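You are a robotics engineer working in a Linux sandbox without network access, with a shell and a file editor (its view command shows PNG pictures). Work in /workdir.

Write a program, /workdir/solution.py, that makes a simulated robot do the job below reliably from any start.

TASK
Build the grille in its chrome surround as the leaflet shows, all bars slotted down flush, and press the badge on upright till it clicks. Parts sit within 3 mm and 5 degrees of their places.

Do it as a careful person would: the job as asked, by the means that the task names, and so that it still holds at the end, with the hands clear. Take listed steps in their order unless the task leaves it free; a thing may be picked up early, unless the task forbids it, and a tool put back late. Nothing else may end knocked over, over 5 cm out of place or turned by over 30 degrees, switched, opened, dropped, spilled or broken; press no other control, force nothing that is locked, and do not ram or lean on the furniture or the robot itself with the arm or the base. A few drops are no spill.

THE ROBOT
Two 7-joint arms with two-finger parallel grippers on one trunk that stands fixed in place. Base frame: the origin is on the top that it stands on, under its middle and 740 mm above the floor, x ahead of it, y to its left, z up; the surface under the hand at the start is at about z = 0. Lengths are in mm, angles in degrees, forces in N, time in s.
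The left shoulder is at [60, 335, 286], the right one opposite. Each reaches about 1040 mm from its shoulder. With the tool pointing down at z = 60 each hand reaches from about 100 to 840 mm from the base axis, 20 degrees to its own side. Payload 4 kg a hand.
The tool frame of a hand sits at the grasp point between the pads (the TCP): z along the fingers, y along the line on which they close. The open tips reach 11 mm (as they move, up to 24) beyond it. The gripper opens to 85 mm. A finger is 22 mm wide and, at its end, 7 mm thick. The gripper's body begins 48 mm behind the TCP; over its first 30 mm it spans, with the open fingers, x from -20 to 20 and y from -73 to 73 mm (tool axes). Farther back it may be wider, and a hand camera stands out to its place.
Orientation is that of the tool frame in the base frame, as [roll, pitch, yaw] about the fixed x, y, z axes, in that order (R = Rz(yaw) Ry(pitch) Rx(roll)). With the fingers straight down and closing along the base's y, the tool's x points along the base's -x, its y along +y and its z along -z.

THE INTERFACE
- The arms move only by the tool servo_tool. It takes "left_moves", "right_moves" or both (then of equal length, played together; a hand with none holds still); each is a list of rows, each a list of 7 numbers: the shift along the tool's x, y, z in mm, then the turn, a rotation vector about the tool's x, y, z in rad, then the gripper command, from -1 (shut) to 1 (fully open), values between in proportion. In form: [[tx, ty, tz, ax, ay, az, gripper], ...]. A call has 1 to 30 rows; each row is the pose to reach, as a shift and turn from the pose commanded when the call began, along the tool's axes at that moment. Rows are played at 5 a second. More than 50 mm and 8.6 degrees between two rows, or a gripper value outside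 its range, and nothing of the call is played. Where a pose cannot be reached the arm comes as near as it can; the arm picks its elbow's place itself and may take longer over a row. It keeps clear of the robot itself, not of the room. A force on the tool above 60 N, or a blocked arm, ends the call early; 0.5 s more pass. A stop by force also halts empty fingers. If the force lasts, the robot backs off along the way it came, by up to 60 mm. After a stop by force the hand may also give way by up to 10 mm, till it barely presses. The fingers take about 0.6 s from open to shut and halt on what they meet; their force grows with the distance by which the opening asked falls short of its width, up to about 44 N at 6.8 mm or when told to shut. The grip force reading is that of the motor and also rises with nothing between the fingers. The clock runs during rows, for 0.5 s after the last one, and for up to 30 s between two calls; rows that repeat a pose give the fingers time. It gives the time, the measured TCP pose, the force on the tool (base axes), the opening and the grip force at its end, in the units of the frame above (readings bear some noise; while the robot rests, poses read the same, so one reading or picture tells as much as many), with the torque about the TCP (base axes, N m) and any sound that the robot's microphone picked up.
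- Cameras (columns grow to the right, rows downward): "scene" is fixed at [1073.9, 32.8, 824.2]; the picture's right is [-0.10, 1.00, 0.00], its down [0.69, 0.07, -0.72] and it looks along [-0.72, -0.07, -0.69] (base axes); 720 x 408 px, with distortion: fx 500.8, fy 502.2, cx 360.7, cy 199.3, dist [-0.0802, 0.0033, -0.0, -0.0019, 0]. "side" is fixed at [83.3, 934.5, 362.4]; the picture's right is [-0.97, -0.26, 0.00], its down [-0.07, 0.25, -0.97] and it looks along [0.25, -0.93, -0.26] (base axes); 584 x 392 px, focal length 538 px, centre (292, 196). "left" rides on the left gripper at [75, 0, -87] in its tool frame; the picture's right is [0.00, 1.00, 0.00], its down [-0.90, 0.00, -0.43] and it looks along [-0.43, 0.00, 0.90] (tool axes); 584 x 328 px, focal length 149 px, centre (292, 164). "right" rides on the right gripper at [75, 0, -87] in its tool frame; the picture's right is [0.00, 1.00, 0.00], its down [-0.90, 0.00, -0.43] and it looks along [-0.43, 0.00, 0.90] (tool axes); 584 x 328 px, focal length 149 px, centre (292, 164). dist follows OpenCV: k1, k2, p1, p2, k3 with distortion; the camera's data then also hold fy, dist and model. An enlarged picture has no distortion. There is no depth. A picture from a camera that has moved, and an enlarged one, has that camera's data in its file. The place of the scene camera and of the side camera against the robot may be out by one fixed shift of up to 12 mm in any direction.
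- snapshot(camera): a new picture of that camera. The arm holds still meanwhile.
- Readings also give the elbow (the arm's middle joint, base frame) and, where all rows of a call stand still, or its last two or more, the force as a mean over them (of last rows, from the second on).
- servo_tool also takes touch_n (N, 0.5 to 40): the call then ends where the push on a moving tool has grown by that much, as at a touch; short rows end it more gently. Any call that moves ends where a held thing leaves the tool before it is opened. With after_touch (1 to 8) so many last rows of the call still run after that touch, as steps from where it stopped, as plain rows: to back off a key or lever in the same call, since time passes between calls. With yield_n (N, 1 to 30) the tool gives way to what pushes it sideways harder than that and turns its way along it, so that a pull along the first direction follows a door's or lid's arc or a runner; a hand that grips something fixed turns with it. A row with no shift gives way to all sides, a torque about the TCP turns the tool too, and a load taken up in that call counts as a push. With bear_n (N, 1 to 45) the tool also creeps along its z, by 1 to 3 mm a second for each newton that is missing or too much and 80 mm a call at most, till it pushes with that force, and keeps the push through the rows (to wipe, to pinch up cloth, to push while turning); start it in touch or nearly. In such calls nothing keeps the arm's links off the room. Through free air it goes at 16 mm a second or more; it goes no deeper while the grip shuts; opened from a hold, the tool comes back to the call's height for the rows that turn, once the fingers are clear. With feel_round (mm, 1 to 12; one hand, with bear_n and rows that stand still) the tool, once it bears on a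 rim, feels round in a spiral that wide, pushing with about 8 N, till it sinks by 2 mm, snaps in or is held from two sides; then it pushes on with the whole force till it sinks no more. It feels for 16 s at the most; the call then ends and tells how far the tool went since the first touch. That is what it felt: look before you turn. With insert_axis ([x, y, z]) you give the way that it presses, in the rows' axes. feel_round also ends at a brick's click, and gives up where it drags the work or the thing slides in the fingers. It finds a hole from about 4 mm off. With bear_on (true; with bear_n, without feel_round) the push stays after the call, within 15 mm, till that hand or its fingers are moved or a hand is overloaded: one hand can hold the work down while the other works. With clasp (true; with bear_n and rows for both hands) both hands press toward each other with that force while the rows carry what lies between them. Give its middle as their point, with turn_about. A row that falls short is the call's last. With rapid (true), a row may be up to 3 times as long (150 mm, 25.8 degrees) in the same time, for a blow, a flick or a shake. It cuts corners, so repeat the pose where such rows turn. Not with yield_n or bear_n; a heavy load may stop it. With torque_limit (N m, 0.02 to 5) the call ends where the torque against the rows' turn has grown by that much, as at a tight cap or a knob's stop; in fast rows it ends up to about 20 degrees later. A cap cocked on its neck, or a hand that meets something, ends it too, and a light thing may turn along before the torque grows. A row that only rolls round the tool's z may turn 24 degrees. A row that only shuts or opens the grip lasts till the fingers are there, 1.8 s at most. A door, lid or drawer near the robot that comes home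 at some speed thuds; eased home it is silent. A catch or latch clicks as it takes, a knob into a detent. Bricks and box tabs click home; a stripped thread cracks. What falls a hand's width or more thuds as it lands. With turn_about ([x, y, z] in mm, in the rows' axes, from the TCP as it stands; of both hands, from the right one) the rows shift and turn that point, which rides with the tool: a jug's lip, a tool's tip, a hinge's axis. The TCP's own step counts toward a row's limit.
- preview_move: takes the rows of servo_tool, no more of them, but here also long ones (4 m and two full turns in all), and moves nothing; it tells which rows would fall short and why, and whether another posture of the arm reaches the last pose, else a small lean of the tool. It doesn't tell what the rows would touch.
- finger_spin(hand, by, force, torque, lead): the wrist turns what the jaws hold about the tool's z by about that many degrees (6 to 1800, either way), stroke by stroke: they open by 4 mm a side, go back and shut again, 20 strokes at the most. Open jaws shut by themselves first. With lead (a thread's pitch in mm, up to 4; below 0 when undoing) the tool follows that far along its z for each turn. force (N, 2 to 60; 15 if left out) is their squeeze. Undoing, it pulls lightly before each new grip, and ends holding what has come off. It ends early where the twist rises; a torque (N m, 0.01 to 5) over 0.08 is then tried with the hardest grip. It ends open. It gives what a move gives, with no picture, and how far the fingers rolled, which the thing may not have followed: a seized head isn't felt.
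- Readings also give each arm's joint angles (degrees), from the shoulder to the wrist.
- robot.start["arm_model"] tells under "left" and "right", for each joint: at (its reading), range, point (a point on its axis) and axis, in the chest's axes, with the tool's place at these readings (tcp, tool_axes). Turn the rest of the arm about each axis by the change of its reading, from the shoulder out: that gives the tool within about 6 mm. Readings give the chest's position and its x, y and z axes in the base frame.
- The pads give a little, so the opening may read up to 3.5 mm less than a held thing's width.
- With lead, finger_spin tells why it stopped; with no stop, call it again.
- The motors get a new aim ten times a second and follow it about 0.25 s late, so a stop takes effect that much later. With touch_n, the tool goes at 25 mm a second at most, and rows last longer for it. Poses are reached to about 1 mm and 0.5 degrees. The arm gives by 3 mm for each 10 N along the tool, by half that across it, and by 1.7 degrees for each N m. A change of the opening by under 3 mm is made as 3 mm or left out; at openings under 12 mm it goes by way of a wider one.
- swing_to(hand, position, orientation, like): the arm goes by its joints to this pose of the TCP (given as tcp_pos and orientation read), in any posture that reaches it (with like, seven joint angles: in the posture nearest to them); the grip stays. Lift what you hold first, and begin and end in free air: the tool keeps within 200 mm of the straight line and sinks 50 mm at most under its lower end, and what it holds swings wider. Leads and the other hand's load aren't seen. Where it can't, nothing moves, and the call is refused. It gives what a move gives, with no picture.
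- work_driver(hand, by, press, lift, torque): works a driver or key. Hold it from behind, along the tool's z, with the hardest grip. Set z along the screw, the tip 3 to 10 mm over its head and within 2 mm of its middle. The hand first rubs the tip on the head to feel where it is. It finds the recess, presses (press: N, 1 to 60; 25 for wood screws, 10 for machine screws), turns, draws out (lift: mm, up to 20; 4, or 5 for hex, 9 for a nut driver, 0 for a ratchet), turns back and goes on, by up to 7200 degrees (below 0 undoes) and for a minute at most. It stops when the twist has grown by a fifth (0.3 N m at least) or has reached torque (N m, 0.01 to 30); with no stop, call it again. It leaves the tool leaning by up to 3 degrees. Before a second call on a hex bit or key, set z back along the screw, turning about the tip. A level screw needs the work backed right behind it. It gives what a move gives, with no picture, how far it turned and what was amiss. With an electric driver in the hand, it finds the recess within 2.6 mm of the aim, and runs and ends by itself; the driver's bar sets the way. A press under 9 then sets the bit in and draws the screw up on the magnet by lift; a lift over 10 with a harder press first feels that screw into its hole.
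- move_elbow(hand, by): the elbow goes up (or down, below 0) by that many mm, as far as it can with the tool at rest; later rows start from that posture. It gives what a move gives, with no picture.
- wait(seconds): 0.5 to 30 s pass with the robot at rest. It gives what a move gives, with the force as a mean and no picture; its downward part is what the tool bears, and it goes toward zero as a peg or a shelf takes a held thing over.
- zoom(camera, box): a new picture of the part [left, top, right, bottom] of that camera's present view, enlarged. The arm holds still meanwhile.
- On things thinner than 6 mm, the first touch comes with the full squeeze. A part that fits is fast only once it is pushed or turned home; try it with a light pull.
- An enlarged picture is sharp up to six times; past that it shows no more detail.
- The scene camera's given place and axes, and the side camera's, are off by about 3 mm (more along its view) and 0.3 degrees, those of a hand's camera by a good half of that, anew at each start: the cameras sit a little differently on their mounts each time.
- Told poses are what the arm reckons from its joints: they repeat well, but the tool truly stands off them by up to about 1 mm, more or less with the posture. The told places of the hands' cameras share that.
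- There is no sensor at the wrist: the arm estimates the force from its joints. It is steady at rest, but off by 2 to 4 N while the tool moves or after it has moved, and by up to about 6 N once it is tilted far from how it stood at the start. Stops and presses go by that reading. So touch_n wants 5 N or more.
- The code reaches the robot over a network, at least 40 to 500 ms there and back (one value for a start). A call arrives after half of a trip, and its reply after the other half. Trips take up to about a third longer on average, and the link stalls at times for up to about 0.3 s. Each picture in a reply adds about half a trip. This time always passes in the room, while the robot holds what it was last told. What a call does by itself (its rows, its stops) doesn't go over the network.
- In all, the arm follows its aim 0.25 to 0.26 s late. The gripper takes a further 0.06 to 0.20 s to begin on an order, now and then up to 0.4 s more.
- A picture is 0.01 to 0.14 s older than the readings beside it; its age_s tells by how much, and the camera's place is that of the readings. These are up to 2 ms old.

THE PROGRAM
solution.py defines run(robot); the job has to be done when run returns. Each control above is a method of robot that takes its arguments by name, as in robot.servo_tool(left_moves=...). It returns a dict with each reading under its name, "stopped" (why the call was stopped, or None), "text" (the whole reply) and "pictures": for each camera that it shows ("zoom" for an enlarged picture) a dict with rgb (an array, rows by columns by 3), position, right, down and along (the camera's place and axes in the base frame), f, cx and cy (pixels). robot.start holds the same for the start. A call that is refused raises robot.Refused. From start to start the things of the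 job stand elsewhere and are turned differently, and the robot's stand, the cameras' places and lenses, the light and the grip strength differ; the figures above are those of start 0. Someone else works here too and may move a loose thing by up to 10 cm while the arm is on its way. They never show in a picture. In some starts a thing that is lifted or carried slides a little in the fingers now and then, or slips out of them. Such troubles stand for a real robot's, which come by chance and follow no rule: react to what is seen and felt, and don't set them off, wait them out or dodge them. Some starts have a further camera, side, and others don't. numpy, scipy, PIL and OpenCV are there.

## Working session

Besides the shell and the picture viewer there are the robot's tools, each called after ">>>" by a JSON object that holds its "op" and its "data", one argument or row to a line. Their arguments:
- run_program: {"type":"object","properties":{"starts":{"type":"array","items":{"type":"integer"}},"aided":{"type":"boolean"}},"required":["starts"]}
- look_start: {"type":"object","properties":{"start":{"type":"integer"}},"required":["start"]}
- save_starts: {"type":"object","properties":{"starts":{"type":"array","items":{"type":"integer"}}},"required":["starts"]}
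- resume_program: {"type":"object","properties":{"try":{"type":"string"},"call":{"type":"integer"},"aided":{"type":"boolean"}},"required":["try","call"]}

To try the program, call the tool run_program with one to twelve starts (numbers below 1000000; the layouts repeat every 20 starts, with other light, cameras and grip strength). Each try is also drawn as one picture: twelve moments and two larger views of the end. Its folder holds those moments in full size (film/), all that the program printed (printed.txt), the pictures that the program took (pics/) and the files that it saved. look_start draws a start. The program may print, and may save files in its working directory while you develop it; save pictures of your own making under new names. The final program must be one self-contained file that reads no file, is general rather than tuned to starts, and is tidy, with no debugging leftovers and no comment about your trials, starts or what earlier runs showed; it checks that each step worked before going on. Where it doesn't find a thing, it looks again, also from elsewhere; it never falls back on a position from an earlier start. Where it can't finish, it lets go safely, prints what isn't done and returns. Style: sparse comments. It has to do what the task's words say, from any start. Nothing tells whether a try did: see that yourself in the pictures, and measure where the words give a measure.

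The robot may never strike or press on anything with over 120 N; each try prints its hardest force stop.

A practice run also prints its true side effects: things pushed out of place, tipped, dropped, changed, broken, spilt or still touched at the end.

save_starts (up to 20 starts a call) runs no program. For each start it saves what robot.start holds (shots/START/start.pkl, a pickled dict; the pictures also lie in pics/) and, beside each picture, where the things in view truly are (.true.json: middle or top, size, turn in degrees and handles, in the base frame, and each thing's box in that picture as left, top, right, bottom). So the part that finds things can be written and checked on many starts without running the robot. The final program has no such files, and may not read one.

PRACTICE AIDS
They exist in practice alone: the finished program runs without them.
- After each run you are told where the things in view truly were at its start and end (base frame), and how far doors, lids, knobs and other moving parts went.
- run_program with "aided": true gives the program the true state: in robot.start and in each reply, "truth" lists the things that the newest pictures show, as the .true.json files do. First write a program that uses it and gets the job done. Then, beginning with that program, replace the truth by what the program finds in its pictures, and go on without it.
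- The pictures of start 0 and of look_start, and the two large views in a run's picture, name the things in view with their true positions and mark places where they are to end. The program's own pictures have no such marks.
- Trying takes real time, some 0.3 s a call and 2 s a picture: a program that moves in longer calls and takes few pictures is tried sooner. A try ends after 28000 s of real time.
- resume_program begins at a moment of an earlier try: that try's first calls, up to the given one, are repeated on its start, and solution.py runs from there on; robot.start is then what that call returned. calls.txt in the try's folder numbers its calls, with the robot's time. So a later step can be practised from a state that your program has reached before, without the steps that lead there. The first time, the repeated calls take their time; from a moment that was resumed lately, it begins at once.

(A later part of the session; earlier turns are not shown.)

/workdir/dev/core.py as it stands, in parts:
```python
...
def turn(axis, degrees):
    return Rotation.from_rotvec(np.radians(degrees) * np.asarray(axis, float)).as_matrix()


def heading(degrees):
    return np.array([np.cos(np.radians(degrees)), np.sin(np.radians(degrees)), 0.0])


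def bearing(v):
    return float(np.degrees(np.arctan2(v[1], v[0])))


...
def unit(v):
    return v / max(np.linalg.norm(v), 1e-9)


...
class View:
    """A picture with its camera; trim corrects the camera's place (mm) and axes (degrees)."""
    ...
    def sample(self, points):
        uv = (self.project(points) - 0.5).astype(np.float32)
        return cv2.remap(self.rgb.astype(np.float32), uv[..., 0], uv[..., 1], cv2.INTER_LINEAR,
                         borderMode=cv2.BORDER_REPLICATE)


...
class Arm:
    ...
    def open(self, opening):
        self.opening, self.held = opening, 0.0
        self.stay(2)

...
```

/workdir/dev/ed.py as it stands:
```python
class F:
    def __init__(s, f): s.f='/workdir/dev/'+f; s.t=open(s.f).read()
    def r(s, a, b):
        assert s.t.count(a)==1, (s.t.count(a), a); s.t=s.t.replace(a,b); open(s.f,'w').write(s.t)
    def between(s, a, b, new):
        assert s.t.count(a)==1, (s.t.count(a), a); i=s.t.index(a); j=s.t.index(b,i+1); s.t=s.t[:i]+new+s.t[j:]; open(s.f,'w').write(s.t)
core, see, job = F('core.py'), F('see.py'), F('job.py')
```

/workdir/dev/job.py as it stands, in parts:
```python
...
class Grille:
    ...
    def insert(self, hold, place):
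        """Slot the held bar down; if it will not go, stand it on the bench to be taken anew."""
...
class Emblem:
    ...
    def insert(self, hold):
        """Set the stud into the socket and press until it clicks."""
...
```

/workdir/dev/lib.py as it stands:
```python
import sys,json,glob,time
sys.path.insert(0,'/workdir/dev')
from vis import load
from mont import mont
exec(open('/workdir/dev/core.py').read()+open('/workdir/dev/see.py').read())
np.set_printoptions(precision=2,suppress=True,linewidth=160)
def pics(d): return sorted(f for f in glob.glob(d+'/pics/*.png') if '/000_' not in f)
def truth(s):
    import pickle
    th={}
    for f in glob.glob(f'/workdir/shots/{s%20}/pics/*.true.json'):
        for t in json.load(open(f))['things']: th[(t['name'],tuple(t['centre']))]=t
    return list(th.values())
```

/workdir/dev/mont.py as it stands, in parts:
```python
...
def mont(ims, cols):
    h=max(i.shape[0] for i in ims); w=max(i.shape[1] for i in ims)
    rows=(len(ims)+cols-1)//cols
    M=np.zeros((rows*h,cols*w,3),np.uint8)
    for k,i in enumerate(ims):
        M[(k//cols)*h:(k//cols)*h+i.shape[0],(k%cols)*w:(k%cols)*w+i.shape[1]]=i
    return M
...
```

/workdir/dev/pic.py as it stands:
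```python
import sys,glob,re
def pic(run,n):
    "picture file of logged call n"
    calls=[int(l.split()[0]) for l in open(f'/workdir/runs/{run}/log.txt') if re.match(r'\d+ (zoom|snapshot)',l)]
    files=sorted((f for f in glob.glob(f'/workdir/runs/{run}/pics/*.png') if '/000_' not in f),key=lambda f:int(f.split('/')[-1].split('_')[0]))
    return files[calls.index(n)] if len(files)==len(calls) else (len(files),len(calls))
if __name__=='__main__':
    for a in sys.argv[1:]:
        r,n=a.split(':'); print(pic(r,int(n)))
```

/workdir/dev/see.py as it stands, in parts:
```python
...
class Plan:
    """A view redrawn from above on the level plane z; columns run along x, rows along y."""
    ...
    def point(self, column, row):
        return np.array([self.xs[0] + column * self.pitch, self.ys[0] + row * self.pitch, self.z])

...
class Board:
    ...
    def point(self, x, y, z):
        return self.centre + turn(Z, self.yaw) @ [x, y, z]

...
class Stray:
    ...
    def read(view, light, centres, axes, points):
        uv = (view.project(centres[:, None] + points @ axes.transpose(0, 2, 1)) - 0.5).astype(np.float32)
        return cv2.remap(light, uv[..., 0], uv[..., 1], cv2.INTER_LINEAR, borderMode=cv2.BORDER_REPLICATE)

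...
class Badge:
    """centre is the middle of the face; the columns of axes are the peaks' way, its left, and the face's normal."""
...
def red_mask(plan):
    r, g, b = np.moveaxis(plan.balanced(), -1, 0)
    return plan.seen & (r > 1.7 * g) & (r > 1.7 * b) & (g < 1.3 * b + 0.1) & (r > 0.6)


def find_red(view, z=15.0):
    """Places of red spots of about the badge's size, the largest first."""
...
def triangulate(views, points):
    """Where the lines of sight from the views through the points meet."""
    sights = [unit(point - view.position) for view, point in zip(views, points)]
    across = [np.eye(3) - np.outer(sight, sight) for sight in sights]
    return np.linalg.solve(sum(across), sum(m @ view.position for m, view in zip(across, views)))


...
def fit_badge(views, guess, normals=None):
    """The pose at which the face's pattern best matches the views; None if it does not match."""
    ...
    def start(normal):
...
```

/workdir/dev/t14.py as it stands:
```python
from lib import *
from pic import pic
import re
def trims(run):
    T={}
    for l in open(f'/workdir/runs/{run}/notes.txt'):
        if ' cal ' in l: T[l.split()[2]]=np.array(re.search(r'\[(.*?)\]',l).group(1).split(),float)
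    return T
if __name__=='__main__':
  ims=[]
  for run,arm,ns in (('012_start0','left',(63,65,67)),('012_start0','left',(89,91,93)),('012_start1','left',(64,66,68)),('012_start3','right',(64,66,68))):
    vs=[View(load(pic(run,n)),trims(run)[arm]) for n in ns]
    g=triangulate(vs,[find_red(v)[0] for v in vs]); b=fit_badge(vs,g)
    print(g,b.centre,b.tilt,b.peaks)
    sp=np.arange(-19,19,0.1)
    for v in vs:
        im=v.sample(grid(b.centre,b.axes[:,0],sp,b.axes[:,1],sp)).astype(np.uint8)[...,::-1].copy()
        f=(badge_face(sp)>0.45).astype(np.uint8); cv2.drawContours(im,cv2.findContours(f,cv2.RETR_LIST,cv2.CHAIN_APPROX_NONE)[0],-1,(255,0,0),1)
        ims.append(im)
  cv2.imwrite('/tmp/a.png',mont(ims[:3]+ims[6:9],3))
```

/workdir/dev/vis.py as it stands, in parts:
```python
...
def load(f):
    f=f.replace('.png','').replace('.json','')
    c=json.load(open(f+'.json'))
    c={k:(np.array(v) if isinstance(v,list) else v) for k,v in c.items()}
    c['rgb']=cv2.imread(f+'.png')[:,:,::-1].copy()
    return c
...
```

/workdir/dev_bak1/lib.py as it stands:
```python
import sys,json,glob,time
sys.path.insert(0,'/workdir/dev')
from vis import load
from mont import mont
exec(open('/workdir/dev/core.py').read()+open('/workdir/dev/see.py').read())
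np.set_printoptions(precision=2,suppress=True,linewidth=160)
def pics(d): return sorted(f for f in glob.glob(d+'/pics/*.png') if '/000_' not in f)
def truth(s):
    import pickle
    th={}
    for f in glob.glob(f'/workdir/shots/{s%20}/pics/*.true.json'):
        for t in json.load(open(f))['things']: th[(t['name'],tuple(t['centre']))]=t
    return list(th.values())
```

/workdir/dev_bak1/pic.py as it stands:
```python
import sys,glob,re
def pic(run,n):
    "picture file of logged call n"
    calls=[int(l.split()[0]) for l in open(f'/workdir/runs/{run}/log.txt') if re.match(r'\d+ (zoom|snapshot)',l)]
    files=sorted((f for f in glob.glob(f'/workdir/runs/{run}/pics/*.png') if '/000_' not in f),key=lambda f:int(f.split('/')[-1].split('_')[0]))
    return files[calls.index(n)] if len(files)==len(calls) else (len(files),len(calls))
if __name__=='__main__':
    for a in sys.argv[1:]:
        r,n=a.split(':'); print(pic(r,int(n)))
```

```bash
cd /workdir/dev; python3 - <<'E'
from t14 import *
ims=[cv2.imread(pic('017_start12',n)) for n in (609,624,626,628)]
print([i.shape for i in ims])
cv2.imwrite('/tmp/a.png',mont(ims,2))
E
grep -E "^(60[5-9]|61[0-3]|62[0-9]) " ../runs/017_start12/log.txt | cut -c1-100; grep -A1 -E "^616 " ../runs/017_start12/calls.txt | cut -c1-300
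```

```text
[(328, 584, 3), (328, 584, 3), (328, 584, 3), (328, 584, 3)]
605 zoom right
606 servo 1218.4 r p[408.3, -437.8, 130.1] o[179.9, -0.1, 0.0] F[-1.4, -1.8, 0.3] w14.8 g0.0 j[-19, 
607 zoom right
608 servo 1221.0 r p[444.3, -517.5, 130.1] o[-179.9, 0.2, 0.0] F[-1.8, -2.0, -1.1] w14.8 g0.1 j[-27,
609 zoom right
610 servo 1223.9 r p[444.3, -517.6, 130.1] o[-179.9, 0.1, 0.0] F[-1.9, -2.1, -1.0] w44.8 g0.0 j[-27,
611 servo 1226.5 r p[517.5, -511.3, 129.9] o[-180.0, 0.1, -29.7] F[-2.2, -1.1, 0.1] w44.8 g0.0 j[-18
612 servo 1228.4 r p[517.5, -511.4, 77.9] o[-180.0, 0.2, -30.2] F[-1.8, -1.5, -1.1] w44.8 g0.0 j[-18
613 servo 1230.4 r p[518.0, -511.9, 64.0] o[-180.0, 0.2, -30.2] F[-2.1, -2.8, -1.4] w44.8 g0.1 j[-18
620 servo 1245.8 r p[462.8, -511.7, 324.7] o[179.9, -0.2, 0.3] F[-0.9, -2.0, -0.9] w45.6 g0.0 j[-23,
621 zoom right
622 servo 1248.2 r p[467.8, -558.5, 324.8] o[-180.0, 0.0, -0.1] F[-1.7, -0.9, -1.1] w45.6 g0.1 j[-27
623 servo 1250.7 r p[467.9, -558.9, 130.1] o[-180.0, 0.0, -0.1] F[-1.2, -2.3, -0.9] w45.6 g0.2 j[-27
624 zoom right
625 servo 1253.7 r p[467.7, -398.4, 130.4] o[179.9, -0.1, -0.1] F[-2.4, -1.6, -1.0] w45.6 g0.0 j[-8,
626 zoom right
627 servo 1256.2 r p[503.5, -478.4, 129.3] o[-180.0, 0.0, -0.1] F[-2.4, -2.3, 0.1] w45.6 g0.1 j[-17,
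628 zoom right
629 servo 1260.1 r p[504.0, -478.8, 325.5] o[179.9, -0.1, -0.2] F[-2.2, -0.6, -1.5] w45.6 g0.1 j[-16
616 1236.2 s servo_tool
617 1237.7 s servo_tool
```

View /tmp/a.png

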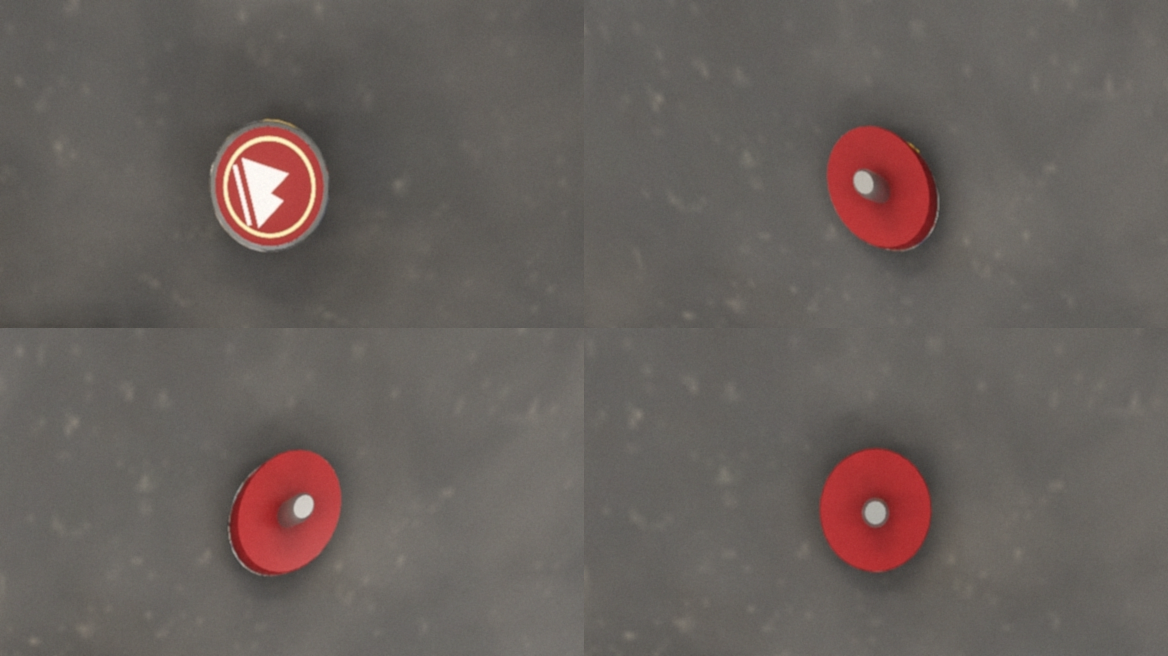

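```bash
cd /workdir; cat > solution.py <<'E'
def show(r):
    T = r.get('truth') or []
    T = T['things'] if isinstance(T, dict) else T
    print([(t['name'], t['centre'], t['yaw'], t['tilt']) for t in T if 'badge' in t['name']], r.get('right_grip_width'), r.get('right_tcp_pos'))
def run(robot):
    show(robot.snapshot(camera='right'))
    for g in (-0.1, -0.2, -0.3, -1):
        r = robot.servo_tool(right_moves=[[0, 0, 0, 0, 0, 0, g]] * 2)
        print(r['right_grip_width'], r['right_finger_force'], r['right_contact_force'])
        show(robot.snapshot(camera='right'))
E
python3 - <<'E'
import sys; sys.path.insert(0,'/workdir/dev')
from lib import *
for s in range(20):
    print(s,[(t['centre'],t['yaw'],t['tilt']) for t in truth(s) if 'badge' in t['name'] and t['size'][0]<40], [t['centre'] for t in truth(s) if 'drilled' in t['name']])
E
```

```text
0 [([497.0, 109.0, 11.0], -145.0, 0)] [[505.0, -170.0, 9.0]]
1 [([409.0, -3.0, 10.0], -107.0, 39)] [[455.0, -220.0, 9.0]]
2 [([469.0, -55.0, 11.0], 180.0, 0)] [[505.0, -270.0, 9.0]]
3 [([464.0, -279.0, 10.0], 114.0, 39)] [[505.0, -320.0, 9.0]]
4 [([474.0, -114.0, 10.0], 48.0, 39)] [[506.0, -134.0, 9.0]]
5 [([492.0, -35.0, 11.0], 22.0, 0)] [[505.0, -120.0, 9.0]]
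6 [([459.0, -109.0, 10.0], 40.0, 39)] [[505.0, -220.0, 9.0]]
7 [([510.0, 42.0, 11.0], 77.0, 0)] [[505.0, -270.0, 9.0]]
8 [([509.0, -176.0, 11.0], 82.0, 0)] [[505.0, -270.0, 9.0]]
9 [([318.0, -291.0, 10.0], 27.0, 39)] [[455.0, -220.0, 9.0]]
10 [([525.0, -293.0, 11.0], 96.0, 0)] [[505.0, -220.0, 9.0]]
11 [([458.0, -64.0, 10.0], -44.0, 39)] [[505.0, -170.0, 9.0]]
12 [([517.0, -512.0, 11.0], -167.0, 0)] [[505.0, -270.0, 9.0]]
13 [([486.0, -12.0, 11.0], -113.0, 0)] [[505.0, -170.0, 9.0]]
14 [([510.0, 143.0, 11.0], -153.0, 0)] [[505.0, -170.0, 9.0]]
15 [([516.0, -526.0, 11.0], -79.0, 0)] [[505.0, -270.0, 9.0]]
16 [([496.0, -88.0, 11.0], -125.0, 0)] [[505.0, -270.0, 9.0]]
17 [([457.0, -286.0, 10.0], -133.0, 38)] [[505.0, -270.0, 9.0]]
18 [([462.0, -209.0, 10.0], 88.0, 39)] [[505.0, -270.0, 9.0]]
19 [([510.0, 65.0, 11.0], 116.0, 0)] [[505.0, -170.0, 9.0]]
```

>>> {"op": "resume_program", "data": {
  "try": "017_start12",
  "call": 615,
  "aided": true
}}

```text
start 12: the program ran to its end; ended at 1242 s after 9 calls; force stops 0; side effects: none; picture: runs/018_start12/film.png
truly, at the start (base frame, mm): long grille bar middle [359.0, -356.0, 20.0], turned 0.0 degrees; long grille bar middle [360.0, -389.0, 20.0], turned 0.0 degrees; long grille bar middle [360.0, -422.0, 20.0], turned 0.0 degrees; long grille bar middle [360.0, -455.0, 20.0], turned 0.0 degrees; grille cross bar middle [309.0, 312.0, 20.0], turned -5.0 degrees; grille cross bar middle [306.0, 279.0, 20.0], turned -5.0 degrees; grille cross bar middle [304.0, 246.0, 20.0], turned -5.0 degrees; grille cross bar middle [301.0, 213.0, 20.0], turned -5.0 degrees; grille cross bar middle [515.0, 321.0, 20.0], turned -29.0 degrees; grille cross bar middle [499.0, 292.0, 20.0], turned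 -29.0 degrees; grille cross bar middle [483.0, 264.0, 20.0], turned -29.0 degrees; grille cross bar middle [468.0, 235.0, 20.0], turned -29.0 degrees; grille badge middle [517.0, -512.0, 11.0], turned -167.0 degrees; slotted block middle [360.0, -406.0, 9.0], turned 0.0 degrees; drilled block middle [505.0, -270.0, 9.0], turned -90.0 degrees; grille leaflet middle [654.0, -100.0, 133.0], turned -90.0 degrees
truly, at the end (base frame, mm): long grille bar middle [281.0, -100.0, 28.0], turned 90.0 degrees; long grille bar middle [317.0, -101.0, 28.0], turned -90.0 degrees; long grille bar middle [389.0, -100.0, 28.0], turned -90.0 degrees; long grille bar middle [353.0, -100.0, 28.0], turned 90.0 degrees; grille cross bar middle [335.0, -34.0, 28.0], turned 0.0 degrees; grille cross bar middle [335.0, 54.0, 28.0], turned 0.0 degrees; grille cross bar middle [335.0, -78.0, 28.0], turned 0.0 degrees; grille cross bar middle [335.0, 10.0, 28.0], turned 0.0 degrees; grille cross bar middle [335.0, -210.0, 28.0], turned 0.0 degrees; grille cross bar middle [335.0, -122.0, 28.0], turned 0.0 degrees; grille cross bar middle [336.0, -255.0, 28.0], turned 0.0 degrees; grille cross bar middle [335.0, -166.0, 28.0], turned 0.0 degrees; grille badge middle [577.0, -479.0, 11.0], turned 44.0 degrees; slotted block middle [360.0, -406.0, 9.0], turned 0.0 degrees; drilled block middle [505.0, -271.0, 9.0], turned -90.0 degrees; grille leaflet middle [654.0, -100.0, 133.0], turned -90.0 degrees
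[('grille badge', [577.0, -479.0, 11.0], 44.0, 180)] None None
38.1 0.2 [-1.7, -2.7, -0.1]
[('grille badge', [577.0, -479.0, 11.0], 44.0, 180)] None None
33.9 0.0 [-1.8, -2.7, -0.1]
[('grille badge', [577.0, -479.0, 11.0], 44.0, 180)] None None
30.0 0.0 [-1.7, -2.7, -0.1]
[('grille badge', [577.0, -479.0, 11.0], 44.0, 180)] None None
0.0 34.1 [-1.7, -2.7, -0.1]
[('grille badge', [577.0, -479.0, 11.0], 44.0, 180)] None None
```

```bash
cd /workdir; cat > solution.py <<'E'
def show(r):
    T = r.get('truth') or []
    T = T['things'] if isinstance(T, dict) else T
    print([(t['name'], t['centre'], t['yaw'], t['tilt']) for t in T if 'badge' in t['name']])
def run(robot):
    print(robot.start['right_tcp_pos'])
    show(robot.snapshot(camera='right'))
    for k in range(4):
        r = robot.servo_tool(right_moves=[[0, 0, 5, 0, 0, 0, 0.06], [0, 0, 10, 0, 0, 0, 0.06]])
        print(r['right_tcp_pos'], r.get('heard'))
        show(robot.snapshot(camera='right'))
E
```

```text
(no output)
```

>>> {"op": "resume_program", "data": {
  "try": "017_start12",
  "call": 612,
  "aided": true
}}

```text
start 12: the program ran to its end; ended at 1235 s after 9 calls; force stops 0; side effects: none; picture: runs/019_start12/film.png
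truly, at the start (base frame, mm): long grille bar middle [359.0, -356.0, 20.0], turned 0.0 degrees; long grille bar middle [360.0, -389.0, 20.0], turned 0.0 degrees; long grille bar middle [360.0, -422.0, 20.0], turned 0.0 degrees; long grille bar middle [360.0, -455.0, 20.0], turned 0.0 degrees; grille cross bar middle [309.0, 312.0, 20.0], turned -5.0 degrees; grille cross bar middle [306.0, 279.0, 20.0], turned -5.0 degrees; grille cross bar middle [304.0, 246.0, 20.0], turned -5.0 degrees; grille cross bar middle [301.0, 213.0, 20.0], turned -5.0 degrees; grille cross bar middle [515.0, 321.0, 20.0], turned -29.0 degrees; grille cross bar middle [499.0, 292.0, 20.0], turned -29.0 degrees; grille cross bar middle [483.0, 264.0, 20.0], turned -29.0 degrees; grille cross bar middle [468.0, 235.0, 20.0], turned -29.0 degrees; grille badge middle [517.0, -512.0, 11.0], turned -167.0 degrees; slotted block middle [360.0, -406.0, 9.0], turned 0.0 degrees; drilled block middle [505.0, -270.0, 9.0], turned -90.0 degrees; grille leaflet middle [654.0, -100.0, 133.0], turned -90.0 degrees
truly, at the end (base frame, mm): long grille bar middle [281.0, -100.0, 28.0], turned 90.0 degrees; long grille bar middle [317.0, -101.0, 28.0], turned -90.0 degrees; long grille bar middle [389.0, -100.0, 28.0], turned -90.0 degrees; long grille bar middle [353.0, -100.0, 28.0], turned 90.0 degrees; grille cross bar middle [335.0, -34.0, 28.0], turned 0.0 degrees; grille cross bar middle [335.0, 54.0, 28.0], turned 0.0 degrees; grille cross bar middle [335.0, -78.0, 28.0], turned 0.0 degrees; grille cross bar middle [335.0, 10.0, 28.0], turned 0.0 degrees; grille cross bar middle [335.0, -210.0, 28.0], turned 0.0 degrees; grille cross bar middle [335.0, -122.0, 28.0], turned 0.0 degrees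; grille cross bar middle [336.0, -255.0, 28.0], turned 0.0 degrees; grille cross bar middle [335.0, -166.0, 28.0], turned 0.0 degrees; grille badge middle [577.0, -479.0, 11.0], turned 44.0 degrees; slotted block middle [360.0, -406.0, 9.0], turned 0.0 degrees; drilled block middle [505.0, -271.0, 9.0], turned -90.0 degrees; grille leaflet middle [654.0, -100.0, 133.0], turned -90.0 degrees
[517.7, -511.5, 77.9]
[('grille badge', [577.0, -479.0, 11.0], 44.0, 180)]
[518.1, -511.8, 68.8] None
[('grille badge', [577.0, -479.0, 11.0], 44.0, 180)]
[518.3, -511.8, 57.7] None
[('grille badge', [577.0, -479.0, 11.0], 44.0, 180)]
[517.4, -511.8, 48.0] None
[('grille badge', [577.0, -479.0, 11.0], 44.0, 180)]
[517.7, -512.1, 38.3] None
[('grille badge', [577.0, -479.0, 11.0], 44.0, 180)]
```

```bash
cd /workdir/dev; cat >> see.py <<'E'


def fit_body(views, guess):
    """The badge's pose from its red outline, for when its face is hard to see or turned away."""
    circle = np.array([heading(angle) for angle in range(0, 360, 15)])
    disc = np.vstack([Badge.RADIUS * circle + d * Z for d in (-5.5, 5.5)])
    extents = []
    for view in views:
        plan = Plan(view, guess[2], guess, 45, 0.4)
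        red = ndimage.binary_opening(red_mask(plan), iterations=2)
        if not red.any():
            return None
        extents.append((plan.points[red] @ circle.T).max(0))

    def misfit(x):
        points = x[:3] + Rotation.from_rotvec([*x[3:], 0]).apply(disc)
        flat = [view.position + (points - view.position) * (guess - view.position)[2] / (points - view.position)[:, 2:] for view in views]
        return ((np.array(flat) @ circle.T).max(1) - extents).ravel()

    fit = min((least_squares(misfit, np.r_[guess, tilt * way[:2]], loss="soft_l1") for tilt in (0.3, 1.3) for way in circle[::3]),
              key=lambda found: found.cost)
    middle, axes = fit.x[:3], Rotation.from_rotvec([*fit.x[3:], 0]).as_matrix()
    axes = axes @ turn(X, 180 * (axes[2, 2] < 0))
    fit_body.error = np.abs(fit.fun).mean()
    if np.abs(fit.fun).mean() > 1.5:
        return None
    if axes[2, 2] > 0.4:
        r, g, _ = views[0].sample(middle + ((circle[:, None] * np.arange(9, 15)[:, None]) + 5.5 * Z) @ axes.T).T
        if np.mean(r > 1.7 * g) < 0.85:
            return fit_badge(views, middle + 7.5 * axes[:, 2], [axes[:, 2]])
        over = True
    else:
        studs = [np.mean([view.sample(middle + np.outer(d * np.arange(8, 15), axes[:, 2])[None])[..., 2] for view in views]) for d in (1, -1)]
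        over = studs[0] > studs[1]
    back = Badge(middle + 7.5 * axes[:, 2], axes)
    return back.turned_over() if over else back
E
python3 - <<'E'
from ed import *
see.r('''    def at_rest(self, view):''','''    def turned_over(self):
        return Badge(self.centre - 15 * self.normal, self.axes @ turn(X, 180))

    def at_rest(self, view):''')
E
cat > t20.py <<'E'
from t14 import *
import time
for run,arm,ns in (('017_start12','right',(628,626,624)),('017_start12','right',(638,636,634)),('017_start12','right',(609,607,605)),('017_start3','right',(671,669,667)),('017_start3','right',(695,693,691)),('017_start3','right',(751,749,747))):
    vs=[View(load(pic(run,n)),trims(run)[arm]) for n in ns]
    g=triangulate(vs,[find_red(v)[0] for v in vs]); t=time.time(); b=fit_body(vs,g); c=fit_badge(vs,g)
    print(g,b and (b.centre,round(b.tilt,1)),round(fit_body.error,2),c and (c.centre,round(c.tilt,1)),round(time.time()-t,1))
E
python3 t20.py
```

```text
[ 578.36 -477.89    9.54] (array([ 579.16, -476.79,   -0.71]), 160.3) 0.43 None 1.1
[ 578.64 -478.13    8.95] (array([ 578.68, -477.21,   -0.86]), 164.5) 0.42 None 1.0
[ 518.46 -511.     17.01] None 1.13 (array([ 517.71, -511.77,   22.73]), 1.0) 1.1
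[ 466.23 -278.96   17.32] (array([ 469.73, -280.14,   20.41]), 38.5) 0.63 (array([ 469.73, -280.14,   20.41]), 38.5) 1.0
[ 513.37 -386.24   17.74] (array([ 509.31, -384.71,   20.12]), 37.4) 0.95 (array([ 509.31, -384.71,   20.12]), 37.4) 1.1
[ 434.   -149.11   62.5 ] (array([ 433.79, -149.69,   66.13]), 13.9) 0.93 (array([ 433.79, -149.74,   66.6 ]), 0.4) 1.3
```

```bash
cd /workdir/dev; python3 - <<'E'
s=open('see.py').read()
s=s[:s.index('def fit_body')]+'''def fit_body(views, guess):
    """The badge's pose from its red body and its stud, for when it lies on its rim or on its face."""
    boxes, middles, studs = [], [], []
    for view in views:
        plan = Plan(view, guess[2], guess, 40, 0.4)
        red = np.argwhere(ndimage.binary_opening(red_mask(plan), iterations=2))[:, ::-1].astype(np.int32)
        if len(red) < 500:
            return None
        boxes.append(cv2.minAreaRect(red))
        middles.append(plan.point(*boxes[-1][0]))
        light = ndimage.gaussian_filter(plan.rgb[..., 2] * cv2.fillConvexPoly(np.zeros(plan.seen.shape), cv2.convexHull(red), 1), 5)
        studs.append(plan.point(*np.unravel_index(light.argmax(), light.shape)[::-1]))
    middle, (_, (first, second), angle) = triangulate(views, middles), boxes[0]
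    back = triangulate(views, studs) - middle
    if abs(max(first, second) * plan.pitch - 2 * Badge.RADIUS) > 6:
        return None
    if min(first, second) * plan.pitch < 24:
        axis = heading(angle + 90 * (first > second))
        back = max((axis, -axis), key=lambda way: sum(view.sample(middle + np.outer(range(9, 15), way)[None])[..., 2].sum() for view in views))
    elif abs(np.linalg.norm(back) - 15) > 4:
        return None
    fit_body.error = np.linalg.norm(back), first * plan.pitch, second * plan.pitch
    return Badge(middle - 7.5 * unit(back), turn(Z, bearing(-back)) @ turn(Y, np.degrees(np.arccos(-unit(back)[2]))))
'''
open('see.py','w').write(s)
E
sed -i 's/round(fit_body.error,2)/np.array(getattr(fit_body,"error",0))/' t20.py; python3 t20.py
```

```text
[ 578.36 -477.89    9.54] (array([ 577.45, -478.77,    1.24]), 179.6) [13.76 34.8  34.8 ] None 0.8
[ 578.64 -478.13    8.95] (array([ 577.56, -478.89,    1.18]), 179.4) [13.38 35.2  34.8 ] None 0.9
[ 518.46 -511.     17.01] None [13.38 35.2  34.8 ] (array([ 517.71, -511.77,   22.73]), 1.0) 0.8
[ 466.23 -278.96   17.32] None [13.38 35.2  34.8 ] (array([ 469.73, -280.14,   20.41]), 38.5) 0.8
[ 513.37 -386.24   17.74] None [13.38 35.2  34.8 ] (array([ 509.31, -384.71,   20.12]), 37.4) 0.8
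[ 434.   -149.11   62.5 ] None [13.38 35.2  34.8 ] (array([ 433.79, -149.74,   66.6 ]), 0.4) 0.8
```

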